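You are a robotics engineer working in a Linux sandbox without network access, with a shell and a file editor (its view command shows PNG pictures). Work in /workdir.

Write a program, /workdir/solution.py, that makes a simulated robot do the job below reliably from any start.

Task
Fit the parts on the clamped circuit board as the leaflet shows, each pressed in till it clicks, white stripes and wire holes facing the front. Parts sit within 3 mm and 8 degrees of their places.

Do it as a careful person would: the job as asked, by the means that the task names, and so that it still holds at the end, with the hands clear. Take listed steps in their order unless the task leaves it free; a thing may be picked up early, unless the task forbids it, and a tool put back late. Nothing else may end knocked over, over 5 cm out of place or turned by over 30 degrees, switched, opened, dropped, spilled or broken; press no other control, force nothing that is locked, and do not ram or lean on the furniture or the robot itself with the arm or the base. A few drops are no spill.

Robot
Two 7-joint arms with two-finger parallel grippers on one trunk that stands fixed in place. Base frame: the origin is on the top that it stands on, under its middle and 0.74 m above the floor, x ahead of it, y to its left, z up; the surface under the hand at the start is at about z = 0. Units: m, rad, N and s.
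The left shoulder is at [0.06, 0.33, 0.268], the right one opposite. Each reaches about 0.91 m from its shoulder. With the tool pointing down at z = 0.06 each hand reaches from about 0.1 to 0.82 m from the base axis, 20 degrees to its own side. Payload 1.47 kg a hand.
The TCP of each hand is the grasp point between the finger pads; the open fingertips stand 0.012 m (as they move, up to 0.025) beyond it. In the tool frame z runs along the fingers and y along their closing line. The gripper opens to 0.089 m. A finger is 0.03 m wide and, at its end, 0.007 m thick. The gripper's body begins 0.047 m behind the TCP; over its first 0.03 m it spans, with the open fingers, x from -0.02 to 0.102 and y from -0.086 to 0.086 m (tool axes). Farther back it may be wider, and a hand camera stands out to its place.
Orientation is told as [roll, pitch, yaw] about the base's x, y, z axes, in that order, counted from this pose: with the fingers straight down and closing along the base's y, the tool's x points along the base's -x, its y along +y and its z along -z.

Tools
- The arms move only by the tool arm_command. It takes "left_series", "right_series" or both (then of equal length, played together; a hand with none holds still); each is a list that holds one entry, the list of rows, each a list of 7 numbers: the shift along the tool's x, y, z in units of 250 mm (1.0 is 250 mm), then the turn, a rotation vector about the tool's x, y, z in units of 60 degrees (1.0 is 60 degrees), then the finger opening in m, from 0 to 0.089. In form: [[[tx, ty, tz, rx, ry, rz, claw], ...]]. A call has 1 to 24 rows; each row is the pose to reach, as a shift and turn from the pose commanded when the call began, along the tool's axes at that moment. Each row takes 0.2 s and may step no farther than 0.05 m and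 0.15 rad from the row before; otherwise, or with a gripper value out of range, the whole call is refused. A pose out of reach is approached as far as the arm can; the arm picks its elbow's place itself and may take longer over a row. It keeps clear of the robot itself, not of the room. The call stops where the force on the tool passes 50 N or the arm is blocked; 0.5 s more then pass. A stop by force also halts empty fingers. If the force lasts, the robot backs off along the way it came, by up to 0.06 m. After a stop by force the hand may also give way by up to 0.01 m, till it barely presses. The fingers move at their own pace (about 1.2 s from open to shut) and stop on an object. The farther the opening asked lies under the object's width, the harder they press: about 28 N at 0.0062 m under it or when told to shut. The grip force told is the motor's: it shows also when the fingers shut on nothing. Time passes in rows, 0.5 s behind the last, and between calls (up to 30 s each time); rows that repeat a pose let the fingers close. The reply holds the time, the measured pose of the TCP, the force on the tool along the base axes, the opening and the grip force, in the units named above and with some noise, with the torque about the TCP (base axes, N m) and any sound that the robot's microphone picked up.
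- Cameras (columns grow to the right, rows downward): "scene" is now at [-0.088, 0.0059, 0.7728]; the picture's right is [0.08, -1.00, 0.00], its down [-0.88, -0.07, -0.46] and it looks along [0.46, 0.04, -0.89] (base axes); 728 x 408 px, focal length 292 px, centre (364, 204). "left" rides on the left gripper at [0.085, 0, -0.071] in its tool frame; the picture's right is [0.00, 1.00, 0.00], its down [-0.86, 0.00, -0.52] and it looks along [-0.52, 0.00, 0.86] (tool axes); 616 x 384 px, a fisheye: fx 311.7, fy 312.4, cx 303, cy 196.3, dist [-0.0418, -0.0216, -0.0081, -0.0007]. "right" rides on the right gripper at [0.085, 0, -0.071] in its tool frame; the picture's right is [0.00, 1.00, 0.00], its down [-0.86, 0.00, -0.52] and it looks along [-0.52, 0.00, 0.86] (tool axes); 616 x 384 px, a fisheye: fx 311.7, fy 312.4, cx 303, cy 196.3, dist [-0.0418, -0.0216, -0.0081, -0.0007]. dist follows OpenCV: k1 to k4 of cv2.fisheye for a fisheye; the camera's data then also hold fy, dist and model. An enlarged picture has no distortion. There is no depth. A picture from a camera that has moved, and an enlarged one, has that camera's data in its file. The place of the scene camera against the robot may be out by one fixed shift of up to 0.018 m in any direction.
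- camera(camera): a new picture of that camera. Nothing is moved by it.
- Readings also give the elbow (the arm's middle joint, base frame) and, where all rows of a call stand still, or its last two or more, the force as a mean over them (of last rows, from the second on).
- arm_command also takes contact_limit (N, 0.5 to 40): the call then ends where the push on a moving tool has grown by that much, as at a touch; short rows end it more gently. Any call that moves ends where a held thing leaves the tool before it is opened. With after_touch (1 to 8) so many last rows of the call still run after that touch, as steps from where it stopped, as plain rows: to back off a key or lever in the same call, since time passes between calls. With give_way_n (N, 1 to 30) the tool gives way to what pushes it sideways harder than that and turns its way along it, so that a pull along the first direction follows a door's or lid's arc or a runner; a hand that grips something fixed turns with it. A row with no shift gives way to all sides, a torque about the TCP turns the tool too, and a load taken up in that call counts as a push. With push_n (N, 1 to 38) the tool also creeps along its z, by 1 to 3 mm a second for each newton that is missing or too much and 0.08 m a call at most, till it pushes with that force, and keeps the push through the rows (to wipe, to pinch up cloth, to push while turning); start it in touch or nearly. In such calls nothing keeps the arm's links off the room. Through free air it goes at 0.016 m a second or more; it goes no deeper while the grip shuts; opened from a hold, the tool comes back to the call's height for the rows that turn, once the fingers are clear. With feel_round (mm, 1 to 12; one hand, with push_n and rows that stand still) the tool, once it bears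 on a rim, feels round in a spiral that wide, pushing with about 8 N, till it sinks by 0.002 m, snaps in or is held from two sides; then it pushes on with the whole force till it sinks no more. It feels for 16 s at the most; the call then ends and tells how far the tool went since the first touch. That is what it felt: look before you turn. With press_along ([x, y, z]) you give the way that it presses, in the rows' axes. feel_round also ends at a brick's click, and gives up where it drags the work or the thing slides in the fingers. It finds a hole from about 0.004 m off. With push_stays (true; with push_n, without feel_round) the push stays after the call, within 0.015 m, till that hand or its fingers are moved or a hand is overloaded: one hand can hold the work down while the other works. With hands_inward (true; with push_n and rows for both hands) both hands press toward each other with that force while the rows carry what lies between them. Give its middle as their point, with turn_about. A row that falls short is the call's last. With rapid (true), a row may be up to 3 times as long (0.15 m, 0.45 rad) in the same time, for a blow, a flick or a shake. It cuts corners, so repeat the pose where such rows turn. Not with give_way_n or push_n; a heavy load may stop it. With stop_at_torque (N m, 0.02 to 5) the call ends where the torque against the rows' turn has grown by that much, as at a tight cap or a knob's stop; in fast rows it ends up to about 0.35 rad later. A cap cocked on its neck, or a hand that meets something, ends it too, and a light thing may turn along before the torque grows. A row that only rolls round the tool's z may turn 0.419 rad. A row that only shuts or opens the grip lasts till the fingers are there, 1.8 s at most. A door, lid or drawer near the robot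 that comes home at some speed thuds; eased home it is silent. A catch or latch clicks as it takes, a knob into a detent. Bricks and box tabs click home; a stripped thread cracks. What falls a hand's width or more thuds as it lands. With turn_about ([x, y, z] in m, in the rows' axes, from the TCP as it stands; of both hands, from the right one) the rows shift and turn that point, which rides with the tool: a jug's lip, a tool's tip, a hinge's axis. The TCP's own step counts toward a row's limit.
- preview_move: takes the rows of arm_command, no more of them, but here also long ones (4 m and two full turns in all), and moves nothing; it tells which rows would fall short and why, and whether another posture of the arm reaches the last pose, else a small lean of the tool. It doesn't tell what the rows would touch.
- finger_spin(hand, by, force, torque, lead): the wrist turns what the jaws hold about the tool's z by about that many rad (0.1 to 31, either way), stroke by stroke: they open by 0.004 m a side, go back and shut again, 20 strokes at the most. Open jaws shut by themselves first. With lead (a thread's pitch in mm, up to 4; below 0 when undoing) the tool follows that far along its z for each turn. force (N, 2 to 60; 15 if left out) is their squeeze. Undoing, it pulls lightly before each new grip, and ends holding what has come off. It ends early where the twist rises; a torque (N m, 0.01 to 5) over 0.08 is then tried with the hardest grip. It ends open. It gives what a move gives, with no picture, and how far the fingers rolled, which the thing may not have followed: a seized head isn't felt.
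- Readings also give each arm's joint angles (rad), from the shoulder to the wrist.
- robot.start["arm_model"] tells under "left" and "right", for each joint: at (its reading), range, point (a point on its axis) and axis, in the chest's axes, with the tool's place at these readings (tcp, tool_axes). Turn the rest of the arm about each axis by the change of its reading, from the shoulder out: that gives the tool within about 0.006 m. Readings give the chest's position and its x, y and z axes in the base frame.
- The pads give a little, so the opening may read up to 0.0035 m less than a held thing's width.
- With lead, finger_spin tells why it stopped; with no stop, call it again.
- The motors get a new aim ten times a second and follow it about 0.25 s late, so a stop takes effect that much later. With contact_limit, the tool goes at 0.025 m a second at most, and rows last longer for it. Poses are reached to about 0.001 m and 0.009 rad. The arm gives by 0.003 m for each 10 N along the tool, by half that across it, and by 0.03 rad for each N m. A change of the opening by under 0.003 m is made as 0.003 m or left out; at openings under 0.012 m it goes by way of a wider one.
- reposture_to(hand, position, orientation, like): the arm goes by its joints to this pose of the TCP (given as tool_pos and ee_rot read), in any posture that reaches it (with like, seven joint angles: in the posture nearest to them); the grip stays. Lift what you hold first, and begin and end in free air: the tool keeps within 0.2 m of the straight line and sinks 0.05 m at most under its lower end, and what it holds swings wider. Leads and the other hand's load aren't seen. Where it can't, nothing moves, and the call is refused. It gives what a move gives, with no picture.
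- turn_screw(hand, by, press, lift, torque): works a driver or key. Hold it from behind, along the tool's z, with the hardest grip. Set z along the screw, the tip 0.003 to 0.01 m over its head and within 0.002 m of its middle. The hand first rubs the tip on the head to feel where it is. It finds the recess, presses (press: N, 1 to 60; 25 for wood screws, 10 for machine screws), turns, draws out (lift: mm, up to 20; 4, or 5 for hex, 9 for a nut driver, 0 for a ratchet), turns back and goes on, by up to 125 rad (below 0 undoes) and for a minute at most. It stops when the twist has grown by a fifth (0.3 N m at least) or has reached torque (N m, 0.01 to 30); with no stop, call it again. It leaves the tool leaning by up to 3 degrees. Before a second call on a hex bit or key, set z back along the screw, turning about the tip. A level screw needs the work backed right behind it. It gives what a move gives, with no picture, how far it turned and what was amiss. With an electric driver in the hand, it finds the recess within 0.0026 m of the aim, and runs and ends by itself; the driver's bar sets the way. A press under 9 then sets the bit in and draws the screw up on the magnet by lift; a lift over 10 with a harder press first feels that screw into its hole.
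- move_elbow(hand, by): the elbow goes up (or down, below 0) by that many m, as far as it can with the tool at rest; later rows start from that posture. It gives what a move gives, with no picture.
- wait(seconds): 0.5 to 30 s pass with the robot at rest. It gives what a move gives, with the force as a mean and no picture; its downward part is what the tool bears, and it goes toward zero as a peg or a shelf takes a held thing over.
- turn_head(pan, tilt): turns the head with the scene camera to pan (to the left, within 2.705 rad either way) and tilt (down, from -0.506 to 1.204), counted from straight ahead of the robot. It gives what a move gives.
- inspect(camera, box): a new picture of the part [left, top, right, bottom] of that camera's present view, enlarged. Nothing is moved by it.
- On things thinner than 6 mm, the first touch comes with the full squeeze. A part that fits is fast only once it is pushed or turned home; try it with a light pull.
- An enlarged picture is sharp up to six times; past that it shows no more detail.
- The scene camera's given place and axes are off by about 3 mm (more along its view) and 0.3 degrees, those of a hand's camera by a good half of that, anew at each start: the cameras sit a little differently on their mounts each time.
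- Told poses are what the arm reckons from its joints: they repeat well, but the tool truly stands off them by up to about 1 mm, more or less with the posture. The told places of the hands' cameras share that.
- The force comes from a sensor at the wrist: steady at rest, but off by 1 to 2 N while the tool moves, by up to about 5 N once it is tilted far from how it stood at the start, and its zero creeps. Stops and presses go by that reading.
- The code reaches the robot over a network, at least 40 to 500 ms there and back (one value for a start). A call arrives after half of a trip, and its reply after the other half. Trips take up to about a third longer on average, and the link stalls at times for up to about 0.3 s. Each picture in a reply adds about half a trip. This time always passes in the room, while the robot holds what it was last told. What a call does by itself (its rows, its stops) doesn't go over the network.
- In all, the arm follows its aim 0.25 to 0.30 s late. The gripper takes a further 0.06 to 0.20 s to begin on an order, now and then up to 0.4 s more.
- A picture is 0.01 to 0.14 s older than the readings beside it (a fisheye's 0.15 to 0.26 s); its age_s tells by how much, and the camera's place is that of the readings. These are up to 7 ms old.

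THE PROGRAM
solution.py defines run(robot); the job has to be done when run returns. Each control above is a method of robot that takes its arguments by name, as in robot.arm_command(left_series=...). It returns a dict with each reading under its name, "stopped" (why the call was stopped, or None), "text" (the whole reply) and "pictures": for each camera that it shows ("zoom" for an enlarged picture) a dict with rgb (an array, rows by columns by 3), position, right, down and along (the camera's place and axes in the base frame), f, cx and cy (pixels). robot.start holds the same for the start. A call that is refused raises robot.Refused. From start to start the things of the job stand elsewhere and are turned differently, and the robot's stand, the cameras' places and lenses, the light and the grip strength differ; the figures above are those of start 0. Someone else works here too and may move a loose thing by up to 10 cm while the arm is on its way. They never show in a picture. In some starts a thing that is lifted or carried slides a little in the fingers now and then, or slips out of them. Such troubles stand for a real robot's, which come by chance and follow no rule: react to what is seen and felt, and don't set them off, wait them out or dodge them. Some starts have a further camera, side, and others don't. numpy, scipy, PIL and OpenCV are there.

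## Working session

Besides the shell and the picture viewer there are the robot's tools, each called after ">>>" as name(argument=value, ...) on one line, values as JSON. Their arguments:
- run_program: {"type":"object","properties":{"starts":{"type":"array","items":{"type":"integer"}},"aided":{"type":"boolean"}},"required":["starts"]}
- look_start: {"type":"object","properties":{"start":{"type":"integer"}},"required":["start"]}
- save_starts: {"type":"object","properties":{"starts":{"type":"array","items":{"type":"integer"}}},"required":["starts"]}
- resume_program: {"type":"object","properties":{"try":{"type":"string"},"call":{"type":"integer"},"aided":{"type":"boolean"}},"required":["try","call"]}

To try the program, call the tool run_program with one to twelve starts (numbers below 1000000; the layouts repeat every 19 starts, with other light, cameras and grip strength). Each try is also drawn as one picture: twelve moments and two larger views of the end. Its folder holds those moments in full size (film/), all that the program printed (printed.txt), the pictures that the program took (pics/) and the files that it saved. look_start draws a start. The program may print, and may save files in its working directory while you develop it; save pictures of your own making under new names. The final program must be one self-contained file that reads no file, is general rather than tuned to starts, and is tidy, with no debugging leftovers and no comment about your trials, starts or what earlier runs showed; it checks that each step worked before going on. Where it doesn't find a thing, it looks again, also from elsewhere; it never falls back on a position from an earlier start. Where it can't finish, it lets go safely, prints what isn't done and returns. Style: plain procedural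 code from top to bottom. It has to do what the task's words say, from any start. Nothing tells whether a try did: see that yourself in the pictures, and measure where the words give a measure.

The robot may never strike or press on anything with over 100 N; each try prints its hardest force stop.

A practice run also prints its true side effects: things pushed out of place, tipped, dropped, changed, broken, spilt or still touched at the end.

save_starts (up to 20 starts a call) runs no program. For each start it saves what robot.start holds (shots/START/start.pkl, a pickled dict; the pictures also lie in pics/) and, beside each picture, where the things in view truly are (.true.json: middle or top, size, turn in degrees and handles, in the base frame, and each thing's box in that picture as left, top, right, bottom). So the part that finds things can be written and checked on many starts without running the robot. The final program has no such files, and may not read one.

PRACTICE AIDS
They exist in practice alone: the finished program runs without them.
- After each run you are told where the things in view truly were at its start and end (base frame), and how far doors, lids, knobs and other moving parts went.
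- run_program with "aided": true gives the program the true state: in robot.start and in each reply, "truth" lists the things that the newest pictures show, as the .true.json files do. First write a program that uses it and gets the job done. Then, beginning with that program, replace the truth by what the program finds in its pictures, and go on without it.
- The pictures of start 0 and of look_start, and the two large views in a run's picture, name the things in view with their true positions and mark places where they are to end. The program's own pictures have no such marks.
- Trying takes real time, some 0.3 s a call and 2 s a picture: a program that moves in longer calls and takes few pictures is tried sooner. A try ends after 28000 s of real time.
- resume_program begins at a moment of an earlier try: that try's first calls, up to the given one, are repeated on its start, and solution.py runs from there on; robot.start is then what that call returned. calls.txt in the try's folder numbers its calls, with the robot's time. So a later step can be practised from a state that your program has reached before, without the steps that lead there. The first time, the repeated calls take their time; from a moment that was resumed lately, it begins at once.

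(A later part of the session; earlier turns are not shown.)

```bash
cd /workdir && cat src/h_grasp.py
```

```text
# ---------------------------------------------------------------- taking hold of a part
# A part is taken by its "top" (ready to be fitted), by its "foot" (to be passed to the other hand),
# or "anyhow" (to be laid down where there is more room).

FINGER_HALF = 0.016
HOVER = 0.045
LEAST_AREA = 12
ROCKING = 0.14 * np.array([1, 2, 3, 2, 1, 0, -1, -2, -3, -2, -1, 0] * 2)


def finger_points(widths, margin):
    """For each width, points in the room that the fingers sweep, counted from the middle between their tips."""
    x, side, share, level = np.array(list(itertools.product(np.linspace(-1, 1, 9), (1, -1), (0, 0.5, 1), range(5)))).T
    back, thickness = np.array([(0, 7), (5, 8), (11, 13), (22, 13), (35, 14)])[level.astype(int)].T * MM
    y = side * (np.asarray(widths)[:, None] / 2 + MM + share * (margin + thickness - MM))
    return np.stack(np.broadcast_arrays(x * FINGER_HALF, y, -back), -1)


def pinch(model, axes, tips):
    """For fingertip places in a part's frame: those places centred on what the pads meet, its widths and areas (mm2).

    Pins bear a pad only with their ends.
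    """
    faces = model["faces"]
    bearing = np.where(faces[:, 7] == PAINTS.index("pin"), LEAST_AREA * (abs(axes[2, 1]) > 0.95), faces[:, 6])
    x, y, z = (faces[:, :3] @ axes).T
    spots = tips @ axes
    inside = np.minimum(0.015 - np.abs(x - spots[:, :1]), spots[:, 2:] - MM - z)
    ends = [np.where(inside > -1.5 * MM, side * y, -1).max(1) for side in (1, -1)]
    areas = [((inside > 1.5 * MM) & (side * y > end[:, None] - 0.6 * MM)) @ bearing for side, end in zip((1, -1), ends)]
    spots[:, 1] = (ends[0] - ends[1]) / 2
    return spots @ axes.T, ends[0] + ends[1], np.minimum(*areas)


def tip_places(kind, role, axes):
    """Fingertip places to try, in the part's frame, and a bonus for the deeper and more central ones."""
    model = MODELS[kind]
    if role == "top":
        heights = np.arange(max(0.008, model["top"] - 0.022), model["top"] - 0.006, MM)
        return np.outer(heights, UP), 30 * (model["top"] - heights)
    if role == "foot":
        depths = np.arange(0, 14, 0.5) * MM
        return UP * FOOT[kind] * MM + FINGER_HALF * axes[:, 0] + np.outer(depths, axes[:, 2]), 30 * depths
    across, depths = np.array(list(itertools.product(np.arange(-21, 22, 3), np.arange(-14, 13, 1.5)))).T * MM
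    return UP * model["top"] / 2 + np.outer(across, axes[:, 0]) + np.outer(depths, axes[:, 2]), 15 * depths - 1500 * across ** 2


def grasp_attitudes(model, pose, role):
    """Ways of turning the hand to a part, as the tool's axes in the part's frame, each with its merit."""
    level = np.arctan2(pose[1][2, 0], -pose[1][2, 1])
    rolls = [turn(UP * roll) for roll in (level + np.arange(24) * np.pi / 12 if model["round"] else np.arange(4) * np.pi / 2)]
    from_top = np.array([[0, 1, 0], [1, 0, 0], [0, 0, -1]])
    if role == "top":
        return [(roll @ from_top, 1) for roll in rolls]
    if role == "foot":
        return [(roll @ turn([slant - np.pi / 2, 0, 0]) @ from_top, 1 - 2.5 * abs(slant)) for roll in rolls for slant in (0, -0.2, 0.2)]
    angles = np.arange(16) * np.pi / 8
    across = [(roll @ turn([angle, 0, 0]) @ from_top, 0.6 * abs(np.sin(angle))) for roll in rolls for angle in angles]
    return across + [(turn(UP * (angle + level * model["round"])) @ turn([0, way, 0]) @ from_top, -0.7)
                     for angle in np.arange(32) * np.pi / 16 for way in (np.pi / 2, -np.pi / 2)]


def grasp_options(cell, thing, role):
    """The best grasp that is clear of the surroundings, for each way of turning the hand to the part."""
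    model, pose = MODELS[thing["kind"]], thing["pose"]
    near = [other for other in obstacles(cell, thing) if box_distance(thing["point"], [other]) < 0.08]
    options = []
    for axes, merit in grasp_attitudes(model, pose, role):
        rotation = pose[1] @ axes
        tilt = np.arccos(np.clip(-rotation[2, 2], -1, 1))
        if tilt > (1.2 if role == "anyhow" else 0.9):
            continue
        tips, bonus = tip_places(thing["kind"], role, axes)
        tips, widths, areas = pinch(model, axes, tips)
        tips = place(pose, tips)
        centres = tips - np.outer(finger_reach(widths.clip(0)), rotation[:, 2])
        firm = (areas >= LEAST_AREA) & (column_gap(cell, centres, rotation) > 0.001 + cell["shyness"] / 3)
        tips, centres, widths = tips[firm], centres[firm], widths[firm]
        merits = merit + np.minimum(areas[firm] / 100, 1) + bonus[firm] - tilt ** 2
        for place_tried, axes_tried in cell["attempted"]:
            merits -= (np.linalg.norm(tips - place_tried, axis=1) < 0.012) * (np.linalg.norm(rotation - axes_tried) < 0.25)
        found = []
        for margin in (0.007, 0.0035) if firm.any() else ():
            points = tips[:, None] + finger_points(widths, margin) @ rotation.T
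            gaps = box_distance(points, near).min(1)
            rated = merits + 60 * margin + 120 * np.minimum(gaps, 0.005)
            rated[(gaps < 1.2 * MM) | (points[..., 2].min(1) < 1.3 * MM)] = -np.inf
            k = rated.argmax()
            found.append({"merit": rated[k], "tool": (centres[k], rotation), "tips": tips[k], "width": widths[k],
                          "opening": widths[k] + 2 * margin, "role": role})
        options += sorted((option for option in found if option["merit"] > -np.inf), key=lambda option: -option["merit"])[:1]
    return options


def block_holding(cell, thing):
    """The kitting block in which a pin of an upright part sticks, or None."""
    pins = place(thing["pose"], np.array([(x, y, -PIN_LENGTH / 2) for x, y in SHAPES[thing["kind"]][1]]) * MM)
    for block in cell["blocks"]:
        if thing["pose"][1][2, 2] > 0.9 and box_distance(pins, [block]).min() < 1.5 * MM:
            return block
    return None


def rocked(tool, point, angle):
    """A tool pose tipped round a point toward one of its fingers."""
    rotation = turn(angle * unit(np.cross(tool[1][:, 1], UP)))
    return point + rotation @ (tool[0] - point), rotation @ tool[1]


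def holding_ways(cell, hand, thing, pulling):
    """Postures and poses for pressing shut fingertips on the block that holds a part, clear of the other arm's posture."""
    middle, axes, half = block_holding(cell, thing)
    points = place((middle, axes), list(itertools.product(np.linspace(-0.08, 0.08, 7), np.linspace(-0.055, 0.055, 5), [half[2]])))
    away = np.linalg.norm(points - thing["pose"][0], axis=1)
    usable = (away > 0.055) & (box_distance(points, [other["box"] for other in cell["loose"]]) > 0.025)
    shut, shoulder = dict(cell, width={**cell["width"], hand: 0}), cell["arm"][hand]["points"][0]
    for point in points[usable][np.argsort(away[usable] + 0.5 * np.linalg.norm(points[usable] - shoulder, axis=1))][:12]:
        homeward = unit((shoulder - point) * (1, 1, 0))
        for aside, lean, roll in itertools.product((0, -0.5, 0.5, -1.1, 1.1), (0.6, 0.95), (0, np.pi)):
            rotation = axes_from(UP, -UP * np.cos(lean) - turn(UP * aside) @ homeward * np.sin(lean)) @ turn(UP * roll)
            tool = backed_off((point + UP * FINGER_HALF * np.sin(lean), rotation), finger_reach(0))
            found = find_posture(shut, hand, [shifted(tool, 0.04 * UP), tool], pulling)
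            if found and found[0] < 3 and clearance(shut, hand, found[1], [], pulling)[0] > 0.025:
                yield found[1], tool


def plan_grasp(cell, thing, roles):
    """The best grasp in one of the roles, with the hand that can make it; or None."""
    stuck = block_holding(cell, thing) is not None
    options = [option for role in roles for option in grasp_options(cell, thing, role)
               if not stuck or abs(option["tool"][1][2, 1]) < 0.1]
    plans = []
    for option in sorted(options, key=lambda option: -option["merit"])[:40]:
        if plans and option["merit"] < max(plan["merit"] for plan in plans):
            break
        way = [backed_off(option["tool"], HOVER), option["tool"]]
        way += [rocked(option["tool"], thing["pose"][0], angle) for angle in (ROCKING.min(), ROCKING.max()) if stuck]
        for hand in HANDS:
            trial = dict(cell, width={**cell["width"], hand: option["opening"]})
            found = find_posture(trial, hand, way)
            if found and (not stuck or any(holding_ways(trial, OTHER[hand], thing, found[1]))):
                cost = 0.3 * found[0] + 0.05 * is_parked(cell, hand) + 0.3 * abs(thing["point"][1] - 0.3 * SIDE[hand])
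                plans.append(dict(option, hand=hand, way=way, stuck=stuck, merit=option["merit"] - cost))
    return max(plans, key=lambda plan: plan["merit"], default=None)


def choose_grasp(cell, thing, roles):
    """A plan in one of the roles, or else for moving the part; None, and the part is passed over, if there is none.

    Where there seems to be no room, unrecognised spots beside the part are taken for its own shadow.
    """
    for _ in range(2):
        plan = plan_grasp(cell, thing, roles) or plan_grasp(cell, thing, ("anyhow",))
        if plan:
            return plan
        cell["loose"] = [other for other in cell["loose"] if other["kind"] or np.linalg.norm(other["point"] - thing["point"]) > 0.06]
    thing["tried"].add(thing["kind"])
    return None


def stiffness(axes, shift, twist):
    """A hold for refine: so stiff along and about each of three axes."""
    zero = np.zeros((3, 3))
    return np.block([[axes @ np.diag(shift) @ axes.T, zero], [zero, 1e-4 * axes @ np.diag(twist) @ axes.T]])


def squared_up(model, pose, width):
    """A part's pose in the tool frame once the pads have turned its faces to them and pushed it to the middle."""
    closing = pose[1][1].copy()
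    if model["round"] and abs(closing[2]) < 0.7:
        closing[2] = 0
    else:
        closing[np.abs(closing) < np.abs(closing).max()] = 0
    rotation = turn(np.cross(pose[1] @ unit(closing), [0, 1, 0])) @ pose[1]
    pose = place(pose, model["middle"]) - rotation @ model["middle"], rotation
    centred, widths, _ = pinch(model, rotation.T, place(invert(pose), [UP * finger_reach(width)]))
    return shifted(pose, -place(pose, centred[0]) * (0, 1, 0) * (widths[0] > 0))


def grip(cell, hand, kind, pose, width):
    """Shut the fingers on the part at a pose; True if they come to rest at its width."""
    in_hand = squared_up(MODELS[kind], compose(invert(tool_pose(cell, hand)), pose), width)
    reached = set_fingers(cell, hand, 0)
    cell["holds"][hand] = {"kind": kind, "pose": in_hand}
    debug("grip", hand, kind, round(width, 4), reached, cell["reading"][hand + "_grasp_force"])
    return width - 0.004 < reached < width + 0.0025


def still_holds(cell, hand):
    """Whether the part is still between the fingers; if not, the table has to be surveyed again."""
    if cell["holds"][hand] and cell["width"][hand] < 0.004:
        debug("LOST", hand, cell["holds"][hand]["kind"], tool_pose(cell, hand)[0])
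        cell["holds"][hand], cell["stale"] = None, True
    return cell["holds"][hand] is not None


def let_go(cell, hand, opening):
    set_fingers(cell, hand, min(opening, OPEN))
    cell["holds"][hand] = None
    withdraw(cell, hand, HOVER)


def hold_down(cell, hand, thing):
    """Press on the block that holds a part, and keep pressing; True if the hand bears on it."""
    set_fingers(cell, hand, 0)
    for joints, tool in itertools.islice(holding_ways(cell, hand, thing, joints_of(cell, OTHER[hand])), 6):
        if travel(cell, hand, joints, shifted(tool, 0.04 * UP)):
            slide(cell, hand, shifted(tool, 0.003 * UP))
            command(cell, hand, np.zeros((3, 6)), push_n=22, press_along=(-UP @ tool[1]).tolist(), push_stays=True)
            return wrench(cell, hand)[0, 2] > 10
    return False


def pull_out(cell, thing, plan):
    """Rock a part out of its block, gripping it anew each round, while the other hand holds the block down.

    True if the part is free and in the hand.
    """
    hand, pose, tool = plan["hand"], thing["pose"], tool_pose(cell, plan["hand"])
    unloaded, free = wrench(cell, hand), False
    room = plan["tips"][2] - FINGER_HALF * abs(tool[1][2, 0]) - pose[0][2]
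    deep = shifted(tool, -UP * np.clip(room - 0.004, 0, 0.008))
    rows = [row_between(deep, shifted(rocked(deep, pose[0], angle), rise * UP))
            for angle, rise in zip(ROCKING, np.linspace(0.004, 0.01, len(ROCKING)))]
    pressed = hold_down(cell, OTHER[hand], thing)
    for _ in range(12 if pressed else 0):
        set_fingers(cell, hand, plan["width"] + 0.008)
        slide(cell, hand, deep)
        grip(cell, hand, thing["kind"], shifted(pose, -0.003 * UP), plan["width"])
        command(cell, hand, rows)
        debug("rocked", wrench(cell, hand) - unloaded, cell["width"], cell["reading"]["stopped"])
        free = cell["width"][hand] > 0.004 and (np.linalg.norm(wrench(cell, hand) - unloaded, axis=1) < (1.2, 0.08)).all()
        if free:
            lift(cell, hand, 0.02)
            break
    else:
        set_fingers(cell, hand, plan["opening"])
    if not is_parked(cell, OTHER[hand]):
        withdraw(cell, OTHER[hand], HOVER)
        park(cell, OTHER[hand])
    return free


def pick(cell, thing, plan):
    """Take a part as planned, after a last look at it, and lift it; True if the hand holds it and nothing else."""
    hand, model = plan["hand"], MODELS[thing["kind"]]
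    grasp = compose(invert(thing["pose"]), plan["tool"])
    cell["attempted"].append((plan["tips"], plan["tool"][1]))
    set_fingers(cell, hand, plan["opening"])
    if not go_to(cell, hand, plan["way"]):
        return False
    view, unloaded = look(cell, hand, thing["point"], 0.04), wrench(cell, hand)
    score, pose = best_fit(model, [thing["pose"]], [view], (2.5, 1.2, 0.6), stiffness(np.eye(3), (0.2, 0.2, 300), (300, 300, 30)))
    debug("last look", model, thing["pose"], pose, score, view)
    if score < 0.3 * LEAST_EVIDENCE:
        return False
    tool = shifted(plan["tool"], (compose(pose, grasp)[0] - plan["tool"][0]) * (1, 1, 0))
    if not close_in(cell, hand, tool, HOVER - 0.01):
        return False
    if pull_out(cell, thing, plan) if plan["stuck"] else grip(cell, hand, thing["kind"], pose, plan["width"]):
        lift(cell, hand, 0.06)
        debug("load", wrench(cell, hand) - unloaded)
        if (unloaded - wrench(cell, hand))[0, 2] < 1.4 or box_distance(thing["point"], cell["blocks"]) > 0.025:
            forget(cell, thing)
            return still_holds(cell, hand)
        slide(cell, hand, tool, step=0.005, contact_limit=8)
        cell["stale"] = True
    let_go(cell, hand, max(plan["opening"], cell["width"][hand] + 0.006))
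    return False


def pose_in_fingers(kind, pose, view):
    """The pose that a hand's picture shows for a held part, which may have slid, skewed or rolled from a pose."""
    model, axes = MODELS[kind], view["tool"][1]
    middle, by_top = place(pose, model["middle"]), abs(axes[:, 2] @ pose[1][:, 2]) > 0.7
    shift = (0.6, 10, 0.6) if by_top else (1.5, 10, 1.5)
    hold = stiffness(axes, shift, (3 if model["round"] and not by_top else 300, 3, 300))
    score, fitted = best_fit(model, [pose], [view], (1.5, 0.8, 0.5), hold)
    slips = [compose((middle + axes @ (x, 0, z), turn(angle * axes[:, 1])), shifted(pose, -middle))
             for x, z, angle in itertools.product((-0.003, 0, 0.003), np.arange(-9, 7, 3) * MM, (-0.25, 0, 0.25))]
    slipped = best_fit(model, slips, [view], (2, 1, 0.5), hold)
    debug("slipped", round(score), round(slipped[0]))
    if slipped[0] > score + 6:
        score, fitted = slipped
    skews = [compose((middle, turn(angle * axes[:, axis])), shifted(fitted, -middle)) for axis in (0, 2) for angle in (-0.15, 0.15)]
    skewed = best_fit(model, skews, [view], (2, 1, 0.5), stiffness(axes, shift, (3, 3, 3)))
    debug("skewed", round(score), round(skewed[0]))
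    if skewed[0] > score + 15:
        score, fitted = skewed
    if by_top or model["round"]:
        rolls = np.arange(1, 12) * np.pi / 6 if model["round"] else [np.pi]
        rolled = best_fit(model, [compose(fitted, (np.zeros(3), turn(UP * roll))) for roll in rolls], [view], (1, 0.5), hold)
        debug("rolled", round(score), round(rolled[0]))
        only_lettering_differs = kind == "film capacitor"
        if rolled[0] > score + (0 if only_lettering_differs else 10):
            score, fitted = rolled
    debug("in hand", model, pose, fitted, score, view)
    return fitted


def look_in_hand(cell, hand, also=None):
    """Measure how the part sits in the fingers. Returns the picture, which may show a further point; None if it is gone."""
    held = cell["holds"][hand]
    middle = place(compose(tool_pose(cell, hand), held["pose"]), MODELS[held["kind"]]["middle"])
    view = look(cell, hand, middle if also is None else (middle + also) / 2, 0.036 if also is None else 0.048)
    if not still_holds(cell, hand):
        return None
    held["pose"] = compose(invert(view["tool"]), pose_in_fingers(held["kind"], compose(view["tool"], held["pose"]), view))
    return view


def free_places(cell, hand):
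    """Places on the mat with room all round and well within reach; near ones that were not used before come first."""
    points = np.array(list(itertools.product(np.arange(0.18, 0.56, 0.02), np.arange(-0.56, 0.57, 0.02), [0.005])))
    merit = np.minimum(box_distance(points, obstacles(cell) + grown(cell["tall"], 0.08)), 0.065)
    merit -= 0.04 * np.linalg.norm(points - tool_pose(cell, hand)[0], axis=1)
    for arm in cell["arm"].values():
        merit -= 0.5 * np.maximum(0, 0.27 - np.linalg.norm((points - arm["points"][0])[:, :2], axis=1))
    for used, _ in cell["attempted"][-3:]:
        merit -= 0.02 * (np.linalg.norm(points - used, axis=1) < 0.06)
    return points[np.argsort(-merit)[:150:3]] * (1, 1, 0)


def resting_lean(held):
    """How far to lean the tool about its closing line for a held part to rest on a side, or on four pins."""
    rotation = held["pose"][1]
    if MODELS[held["kind"]]["round"]:
        sides = [np.cross(rotation[:, 2], [0, 1, 0]) if abs(rotation[1, 2]) < 0.5 else UP]
    else:
        sides = [side for side in rotation.T[:2] if abs(side[1]) < 0.5]
    sides += [-side for side in sides]
    if len(SHAPES[held["kind"]][1]) == 4 and abs(rotation[1, 2]) < 0.5:
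        sides.append(-rotation[:, 2])
    return np.clip(min((np.arctan2(side[0], side[2]) for side in sides), key=abs), -0.8, 0.8)


def put_down(cell, hand):
    """Lay what a hand holds on a free place, as nearly flat as the grasp allows, and let go."""
    if not still_holds(cell, hand):
        return
    held = cell["holds"][hand]
    model, lean = MODELS[held["kind"]], resting_lean(held)
    width = cell["width"][hand]
    solid = np.vstack([place(held["pose"], model["corners"]), finger_points([width], 0)[0] + UP * finger_reach(width)])
    for point in free_places(cell, hand):
        plans = []
        for heading in np.arange(8) * np.pi / 4:
            rotation = turn(UP * heading) @ TOOL_DOWN @ turn([0, -lean, 0])
            tool = point - rotation @ place(held["pose"], model["middle"]) * (1, 1, 0) - UP * (solid @ rotation[2]).min(), rotation
            found = find_posture(cell, hand, [shifted(tool, 0.05 * UP), shifted(tool, 0.002 * UP)])
            if found:
                plans.append((found[0], tool))
        tool = min(plans, key=lambda plan: plan[0])[1] if plans else None
        if tool and go_to(cell, hand, [shifted(tool, 0.05 * UP), shifted(tool, 0.002 * UP)]):
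            slide(cell, hand, shifted(tool, 0.012 * UP))
            slide(cell, hand, shifted(tool, -0.003 * UP), step=0.003, contact_limit=4)
            cell["loose"].append(dict(as_thing(held["kind"], compose(tool, held["pose"])), point=point + 0.012 * UP))
            break
    else:
        tool = tool_pose(cell, hand)
        slide(cell, hand, shifted(tool, -UP * tool[0][2]), step=0.01, contact_limit=4)
        cell["stale"] = True
    debug("put down", hand, tool[0])
    let_go(cell, hand, width + 0.014)
```

```bash
cd /workdir && awk '$1>=769 && $1<=1032' runs/039_start100/log.txt | grep -v step | cut -c1-200 | head -120
```

```text
769 ===== 9 bulk capacitor t 1210.2 wall 911
776 fits {'bulk capacitor': 109}
776 examine d062 bulk capacitor [0.133 0.101 0.012] -> bulk capacitor 110 [0.135 0.101 0.009] tilt 91
776 plan bulk capacitor {'merit': np.float64(3.069920548498186), 'tips': array([0.15 , 0.099, 0.002]), 'width': np.float64(0.022082043147984502), 'opening': np.float64(0.0360820431479845), 'role': 'fo
780 last look d063 right 100.0 [-0.9  0.6  0. ] [0.  0.1 0.2]
782 close in None [-0.3 -0.6  0.4]
783 grip right bulk capacitor 0.0221 0.0219 28.3
784 load [[ 0.1  -0.2   0.  ]
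791 slipped 74 74
791 skewed 74 74
791 rolled 74 65
791 in hand d064 right 74.0 [0. 0. 0.] [ 2.1 -0.4 -0.1]
791 taking [-42.962   0.     16.91 ] 0.02210125509900203 96.0
793 close in None [-0.6  0.3  0.2]
794 grip left bulk capacitor 0.0221 0.0219 27.9
803 slipped 57 64
803 skewed 64 74
803 rolled 64 76
803 in hand d065 left 76.0 [-3.   0.1  1.8] [  -1.7    0.1 -150. ]
803 aim 1 [ 0.628 -0.364  0.   ]
808 slipped 79 79
808 skewed 79 79
808 rolled 79 74
808 in hand d066 left 79.0 [ 0.  -0.   0.3] [-0.   0.1  0. ]
808 aim 3 [-0.378  1.595  0.   ]
814 depth bulk capacitor -0.7713185824629546
816 hop 0 [ 0.9  0.3 11. ]
822 hop 2 [-1.5 -1.   6.2]
823 felt None [-1.7 -2.   5.8]
838 slipped 7 64
838 skewed 64 66
838 rolled 64 69
838 in hand d067 left 64.0 [-0.2  0.3 -8.7] [-0.  -4.6  0. ]
842 slipped 76 76
842 skewed 76 75
842 rolled 76 74
842 in hand d068 left 76.0 [-0.5 -0.1  0.2] [ 0.  -0.7  0. ]
842 aim 3 [-0.372  1.622  0.   ]
847 depth bulk capacitor 1.1988542819582388
849 hop 0 [ 0.1  0.2 10.9]
855 hop 3 [0.9 0.1 6.2]
856 felt stopped in row 3 (left hand): it sank and bears again, or is held from two sides; the commanded pose is now the measured one [-2.5 -1.4  5.8]
870 slipped 73 75
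870 skewed 73 76
870 rolled 73 75
870 in hand d069 left 73.0 [ 0.6 -0.   0.4] [-0. -2.  0.]
870 aim 3 [-0.123  1.511  0.   ]
876 depth bulk capacitor -1.6322077314749275
878 hop 0 [ 0.1  0.5 11.4]
885 hop 4 [ 0.2 -0.   6. ]
886 felt None [2.8 5.6 4.8]
900 slipped 9 68
900 skewed 68 72
900 rolled 68 73
900 in hand d070 left 68.0 [-0.1  0.2 -9.8] [-0.1 -0.1 -0. ]
907 put down left [0.266 0.526 0.029]
916 fits {'bulk capacitor': 100}
916 examine d071 bulk capacitor [0.26  0.52  0.012] -> bulk capacitor 99 [0.268 0.528 0.01 ] tilt 90
916 plan bulk capacitor {'merit': np.float64(2.1390313177349753), 'tips': array([0.256, 0.516, 0.005]), 'width': np.float64(0.022057173237739137), 'opening': np.float64(0.03605717323773914), 'role': '
920 last look d072 left 102.0 [-0.2  0.6 -0. ] [-0.   0.   0.1]
922 close in None [ 0.1  0.6 -0.1]
923 grip left bulk capacitor 0.0221 0.0216 27.9
924 load [[-0.3   0.3  -0.3 ]
926 swing left [0.294 0.272 0.148] [ 0.352 -0.333 -0.497  2.631  0.314  1.29  -0.461] 1460.0 stopped (left hand): the held thing left the tool; the commanded pose is now the measured one
926 no way left [ 0.168 -0.494 -0.658  2.772 -0.389  1.002 -1.812] [ 0.533  0.127 -0.01   2.648  1.263  1.305  1.559]
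926 LOST left bulk capacitor [0.284 0.452 0.106]
953 map d073 
961 fits {'bulk capacitor': -28}
961 fits {'bulk capacitor': -52}
961 fits {'bulk capacitor': -38}
961 fits {'bulk capacitor': -33}
961 fits {'bulk capacitor': -25}
961 examine d074 bulk capacitor [0.351 0.121 0.012] -> None -99
967 fits {'bulk capacitor': -44}
967 fits {'bulk capacitor': -42}
967 fits {'bulk capacitor': -7}
967 fits {'bulk capacitor': -29}
967 fits {'bulk capacitor': -46}
967 examine d075 bulk capacitor [0.346 0.221 0.021] -> None -99
973 fits {'bulk capacitor': 122}
973 examine d076 bulk capacitor [0.288 0.503 0.012] -> bulk capacitor 123 [0.291 0.506 0.01 ] tilt 91
973 plan bulk capacitor {'merit': np.float64(2.280901126410802), 'tips': array([0.292, 0.522, 0.008]), 'width': np.float64(0.0218989964618157), 'opening': np.float64(0.0358989964618157), 'role': 'foot
977 last look d077 left 110.0 [-0.1 -1.6  0. ] [-0.1 -0.  -0.4]
979 close in None [ 0.5  0.2 -0.2]
980 grip left bulk capacitor 0.0219 0.0219 28.2
981 load [[ 0.   -0.1  -0.4 ]
983 refused left [-0.557 -0.175 -0.01   2.642 -0.234  0.876  1.063] [ 2.178 -0.865 -1.741  2.738  0.552  0.643  2.046]
989 slipped 70 70
989 skewed 70 68
989 rolled 70 61
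989 in hand d078 left 70.0 [-0.3  0.  -0.2] [ 0.5 -1.1 -0. ]
989 taking [-42.965   0.     22.072] 0.021930833698357716 128.0
991 close in None [ 0.3 -0.1  0.2]
992 grip right bulk capacitor 0.0219 0.0219 27.8
1001 slipped 55 69
1001 skewed 69 74
1001 rolled 69 72
1001 in hand d079 right 69.0 [-2.1  0.2  4. ] [-0.   0.4 -0. ]
1001 aim 3 [-0.61   0.645  0.   ]
1004 slipped 69 69
1004 skewed 69 79
1004 rolled 69 73
1004 in hand d080 right 69.0 [-0.3 -0.1  0.3] [-0.   0.3 -0. ]
1004 aim 3 [-0.673  0.702  0.   ]
1010 depth bulk capacitor -1.6035034270155626
1012 hop 0 [-0.3  0.5 10.7]
1018 hop 2 [-0.6  1.5  6.6]
1019 felt None [-0.1  1.4  4.1]
1032 ===== 10 bulk capacitor t 1633.2 wall 1232
```

```bash
cd /workdir && cat dev/strip.py; cat src/b_models.py
```

```text
import sys,cv2,glob,numpy as np
run,h=sys.argv[1],int(sys.argv[2]); ims=[]
for n in sys.argv[3:]:
    f=glob.glob(f'/workdir/runs/{run}/d{int(n):03d}_*.jpg')[0]; im=cv2.imread(f); im=cv2.resize(im,(im.shape[1]*h//im.shape[0],h),interpolation=cv2.INTER_AREA)
    cv2.putText(im,n,(4,h-6),0,.6,(255,255,255),2); ims.append(im)
rows,cur=[],[]
for im in ims:
    if sum(i.shape[1] for i in cur)+im.shape[1]>1500 and cur: rows.append(cur); cur=[]
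    cur.append(im)
rows.append(cur); rows=[np.hstack(r) for r in rows]; W=max(r.shape[1] for r in rows)
cv2.imwrite('/workdir/pics/m.png',np.vstack([np.pad(r,((0,0),(0,W-r.shape[1]),(0,0))) for r in rows]))


# ---------------------------------------------------------------- shapes of the parts
# A part's frame (mm): the origin is the middle of its underside, z is up and its front faces -y.

def block(paint, low, high, bevel=0.0):
    """A convex solid (paint, corner points): a box with bevelled edges."""
    middle, half = (np.array(high) + low) / 2, (np.array(high) - low) / 2
    return paint, np.array([middle + sign * (half - bevel + bevel * axis)
                            for sign in itertools.product((-1, 1), repeat=3) for axis in np.eye(3)])


def barrel(paint, profile, x=0.0, y=0.0, angles=np.arange(0, 360, 11.25)):
    """A convex solid of revolution about z, from its (radius, height) profile."""
    angles = np.radians(angles)
    return paint, np.array([(x + r * np.sin(a), y - r * np.cos(a), z) for r, z in profile for a in angles])


def lettering(top, inked, blank):
    """Strips (from x, to x) of a part's top that are printed on, and strips that are not."""
    return [block(paint, (a, -2, top - 1), (b, 2, top + 0.15))
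            for paint, strips in (("ink", inked), ("blank", blank)) for a, b in strips]


def terminal(paint, length, screws):
    solids = [block(paint, (-length / 2, -7, 0), (length / 2, 7, 17), 0.8)]
    for x in screws:
        solids += [barrel("any", ((2.8, 16), (2.8, 17.3)), x, angles=np.arange(0, 360, 30)),
                   block("hole", (x - 2.6, -7.3, 3), (x + 2.6, -6, 10))]
    return solids


def can(paint, radius, height):
    return [barrel(paint, ((radius - 0.8, 0), (radius, 0.8), (radius, height - 0.8), (radius - 0.8, height))),
            barrel("any", ((radius - 2, height - 1), (radius - 2, height + 0.3))),
            barrel("white", ((radius + 0.1, 1), (radius + 0.1, height - 0.7), (radius - 0.7, height + 0.1),
                             (radius - 2.2, height + 0.1)), angles=np.linspace(-33, 33, 7))]


def choke():
    winding = (5, -6.3), (11.9, -6.3), (12.3, -5.9), (12.3, 5.9), (11.9, 6.3), (5, 6.3)
    ring = [barrel("core", ((10.6, -5.5), (11.4, -4.7), (11.4, 4.7), (10.6, 5.5)), angles=np.arange(0, 360, 15)),
            barrel("any", ((6, -5.6), (6, 5.6)), angles=np.arange(0, 360, 22.5)),
            *(barrel("coil", winding, angles=side + np.linspace(-62, 62, 9)) for side in (90, 270))]
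    return ([block("black", (-14, -10, 0), (14, 10, 4), 0.7)]
            + [(paint, points[:, [0, 2, 1]] + (0, 0, 16.2)) for paint, points in ring])


def cooler():
    screw = barrel("any", ((2.8, -8.3), (2.8, -7)), angles=np.arange(0, 360, 36))[1][:, [0, 2, 1]] + (0, 0, 16)
    return ([block("metal", (-17, -3, 0), (17, 0, 30), 0.4), block("black", (-8, -8, 0), (8, -2, 22), 0.6), ("any", screw)]
            + [block("metal", (x - 0.6, -0.5, 0), (x + 0.6, 8, 30)) for x in np.linspace(-16.4, 16.4, 7)])


def transformer():
    return [block("black", (-18, -16, 0), (18, 16, 5.2), 0.8), block("black", (-19, -7, 4), (19, 7, 29), 1.2),
            block("yellow", (-12.8, -14.8, 7.3), (12.8, 14.8, 25.6), 1.5), block("white", (-15, -5, 28), (15, 5, 29.2)),
            *lettering(29.2, [(3.5, 6)], [(-6, -3.5)])]


def dimmer():
    return [block("white", (-11, -7.5, 0), (11, 7.5, 18), 0.55), *lettering(18, [(-1.3, 0.1), (6.7, 8)], [(-6, -4)])]


def film():
    return [block("yellow", (-13, -6, 0), (13, 6, 20), 0.6), *lettering(20, [(0.4, 1.6)], [(-2.7, -0.9)])]


SHAPES = {
    "mains terminal": (terminal("orange", 26, (-8, 0, 8)), ((-8, 0), (8, 0))),
    "output terminal": (terminal("grey", 18, (-4, 4)), ((-4, 0), (4, 0))),
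    "dimming module": (dimmer(), ((-7, -3), (7, -3), (0, 3.5))),
    "film capacitor": (film(), ((-9, 0), (9, 0))),
    "output capacitor": (can("blue", 8, 25), ((-3.75, 0), (3.75, 0))),
    "ring choke": (choke(), ((-9, -5), (9, -5), (-9, 5), (9, 5))),
    "transistor cooler": (cooler(), ((-12, 3), (12, 3), (0, -4))),
    "transformer": (transformer(), ((-12, -11), (12, -11), (-6, 11), (6, 11))),
    "bulk capacitor": (can("black", 11, 35), ((-5, 0), (5, 0))),
}
# How far up from its underside (mm) the fingers reach that hold a part by its foot.
FOOT = {"mains terminal": 6.5, "output terminal": 6.5, "dimming module": 7, "film capacitor": 8, "output capacitor": 10,
        "ring choke": 7, "transistor cooler": 12, "transformer": 11, "bulk capacitor": 15}
PLACES = [("mains terminal", -92, -34), ("output terminal", 96, -34), ("dimming module", -46, -30),
          ("film capacitor", -92, 28), ("output capacitor", 96, 40), ("output capacitor", 96, 4),
          ("ring choke", -46, 28), ("transistor cooler", 47, -34), ("transformer", 47, 26),
          ("bulk capacitor", -2, 30), ("bulk capacitor", -2, -28)]
HOLES = np.array([(x + dx, y + dy, 0) for kind, x, y in PLACES for dx, dy in SHAPES[kind][1]]) * MM
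BOARD_TOP = 0.024
PIN_LENGTH = 6.0
PAINTS = ["orange", "yellow", "blue", "coil", "core", "black", "grey", "white", "metal", "pin", "hole", "ink", "blank", "any"]
EDGE_WEIGHTS = {"pin": 1.8, "metal": 0.4, "coil": 0.5, "hole": 1.5, "ink": 0.0, "blank": 0.0}


def sample_solid(paint, points):
    """Samples along the edges and over the faces of a convex solid, and its bounding planes."""
    hull = ConvexHull(points * MM)
    normals, edges, faces = hull.equations[:, :3], [], []
    random = np.random.default_rng(0)
    for face, (corners, neighbours) in enumerate(zip(hull.points[hull.simplices], hull.neighbors)):
        for k, other in enumerate(neighbours):
            if other > face and normals[face] @ normals[other] < 0.9999:
                a, b = np.delete(corners, k, 0)
                length = np.linalg.norm(b - a) / MM
                count = max(1, round(length))
                edges += [(*(a + (b - a) * (i + 0.5) / count), *unit(b - a), *normals[face], *normals[other],
                           length / count * EDGE_WEIGHTS.get(paint, 1)) for i in range(count)]
        area = np.linalg.norm(np.cross(corners[1] - corners[0], corners[2] - corners[0])) / 2 / MM ** 2
        patch = 0.4 if np.ptp(points, axis=0).max() < 8 else 4.0
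        faces += [(*(share @ corners), *normals[face], patch, PAINTS.index(paint))
                  for share in random.dirichlet((1, 1, 1), int(area / patch + random.random()))]
    return np.array(edges), np.array(faces).reshape(-1, 8), np.unique(hull.equations.round(7), axis=0)


def build_model(solids, pins=()):
    spikes = [barrel("pin", ((0.7, 0), (0.7, 1.5 - PIN_LENGTH), (0.2, -PIN_LENGTH)), x, y, np.arange(0, 360, 36))
              for x, y in pins]
    edges, faces, planes = zip(*(sample_solid(*solid) for solid in solids + spikes))
    corners = np.vstack([points for _, points in solids + spikes]) * MM
    return {"edges": np.vstack(edges), "faces": np.vstack(faces), "planes": np.vstack(planes[:len(solids)]),
            "firsts": np.cumsum([0] + [len(group) for group in planes[:len(solids) - 1]]),
            "corners": corners[ConvexHull(corners).vertices], "middle": (corners.min(0) + corners.max(0)) / 2,
            "low": corners.min(0), "high": corners.max(0), "top": corners[:, 2].max(), "round": len(solids[0][1]) > 24}


def is_hidden(model, points, eye):
    """Which of the points have one of the model's solids between them and the eye."""
    normals, offsets = model["planes"][:, :3], model["planes"][:, 3] + 0.08 * MM
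    outside = points @ normals.T + offsets
    rate = eye @ normals.T + offsets - outside
    crossing = -outside / np.where(rate == 0, 1e-12, rate)
    enters = np.maximum.reduceat(np.where(rate < 0, crossing, 0), model["firsts"], 1)
    leaves = np.minimum.reduceat(np.where(rate >= 0, crossing, 1), model["firsts"], 1)
    return (np.maximum(enters, 0) < leaves).any(1)


def visible_edges(model, eye):
    """Points, directions and lengths (mm; creases count less) of the edge samples seen from an eye."""
    edges = model["edges"]
    rays = unit(eye - edges[:, :3])
    first, second = (edges[:, 6:9] * rays).sum(1), (edges[:, 9:12] * rays).sum(1)
    bend = (edges[:, 6:9] * edges[:, 9:12]).sum(1)
    outline = first * second < 0
    crease = (first > 0) & (second > 0) & (bend < 0.75)
    weight = edges[:, 12] * np.linalg.norm(np.cross(edges[:, 3:6], rays), axis=1)
    weight *= outline + crease * np.where(bend < 0.3, 0.6, 0.25)
    edges, weight = edges[weight > 0.02], weight[weight > 0.02]
    seen = ~is_hidden(model, edges[:, :3], eye)
    return edges[seen, :3], edges[seen, 3:6], weight[seen]


def visible_faces(model, eye):
    """Points, paints and apparent areas (mm2) of the face samples seen from an eye."""
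    faces = model["faces"]
    facing = (faces[:, 3:6] * unit(eye - faces[:, :3])).sum(1)
    faces, facing = faces[facing > 0.15], facing[facing > 0.15]
    seen = ~is_hidden(model, faces[:, :3], eye)
    return faces[seen, :3], faces[seen, 7].astype(int), (faces[:, 6] * facing)[seen]
```

```bash
cd /workdir && python dev/strip.py 039_start100 480 64 65 66 68 69 80
```

```text
(no output)
```

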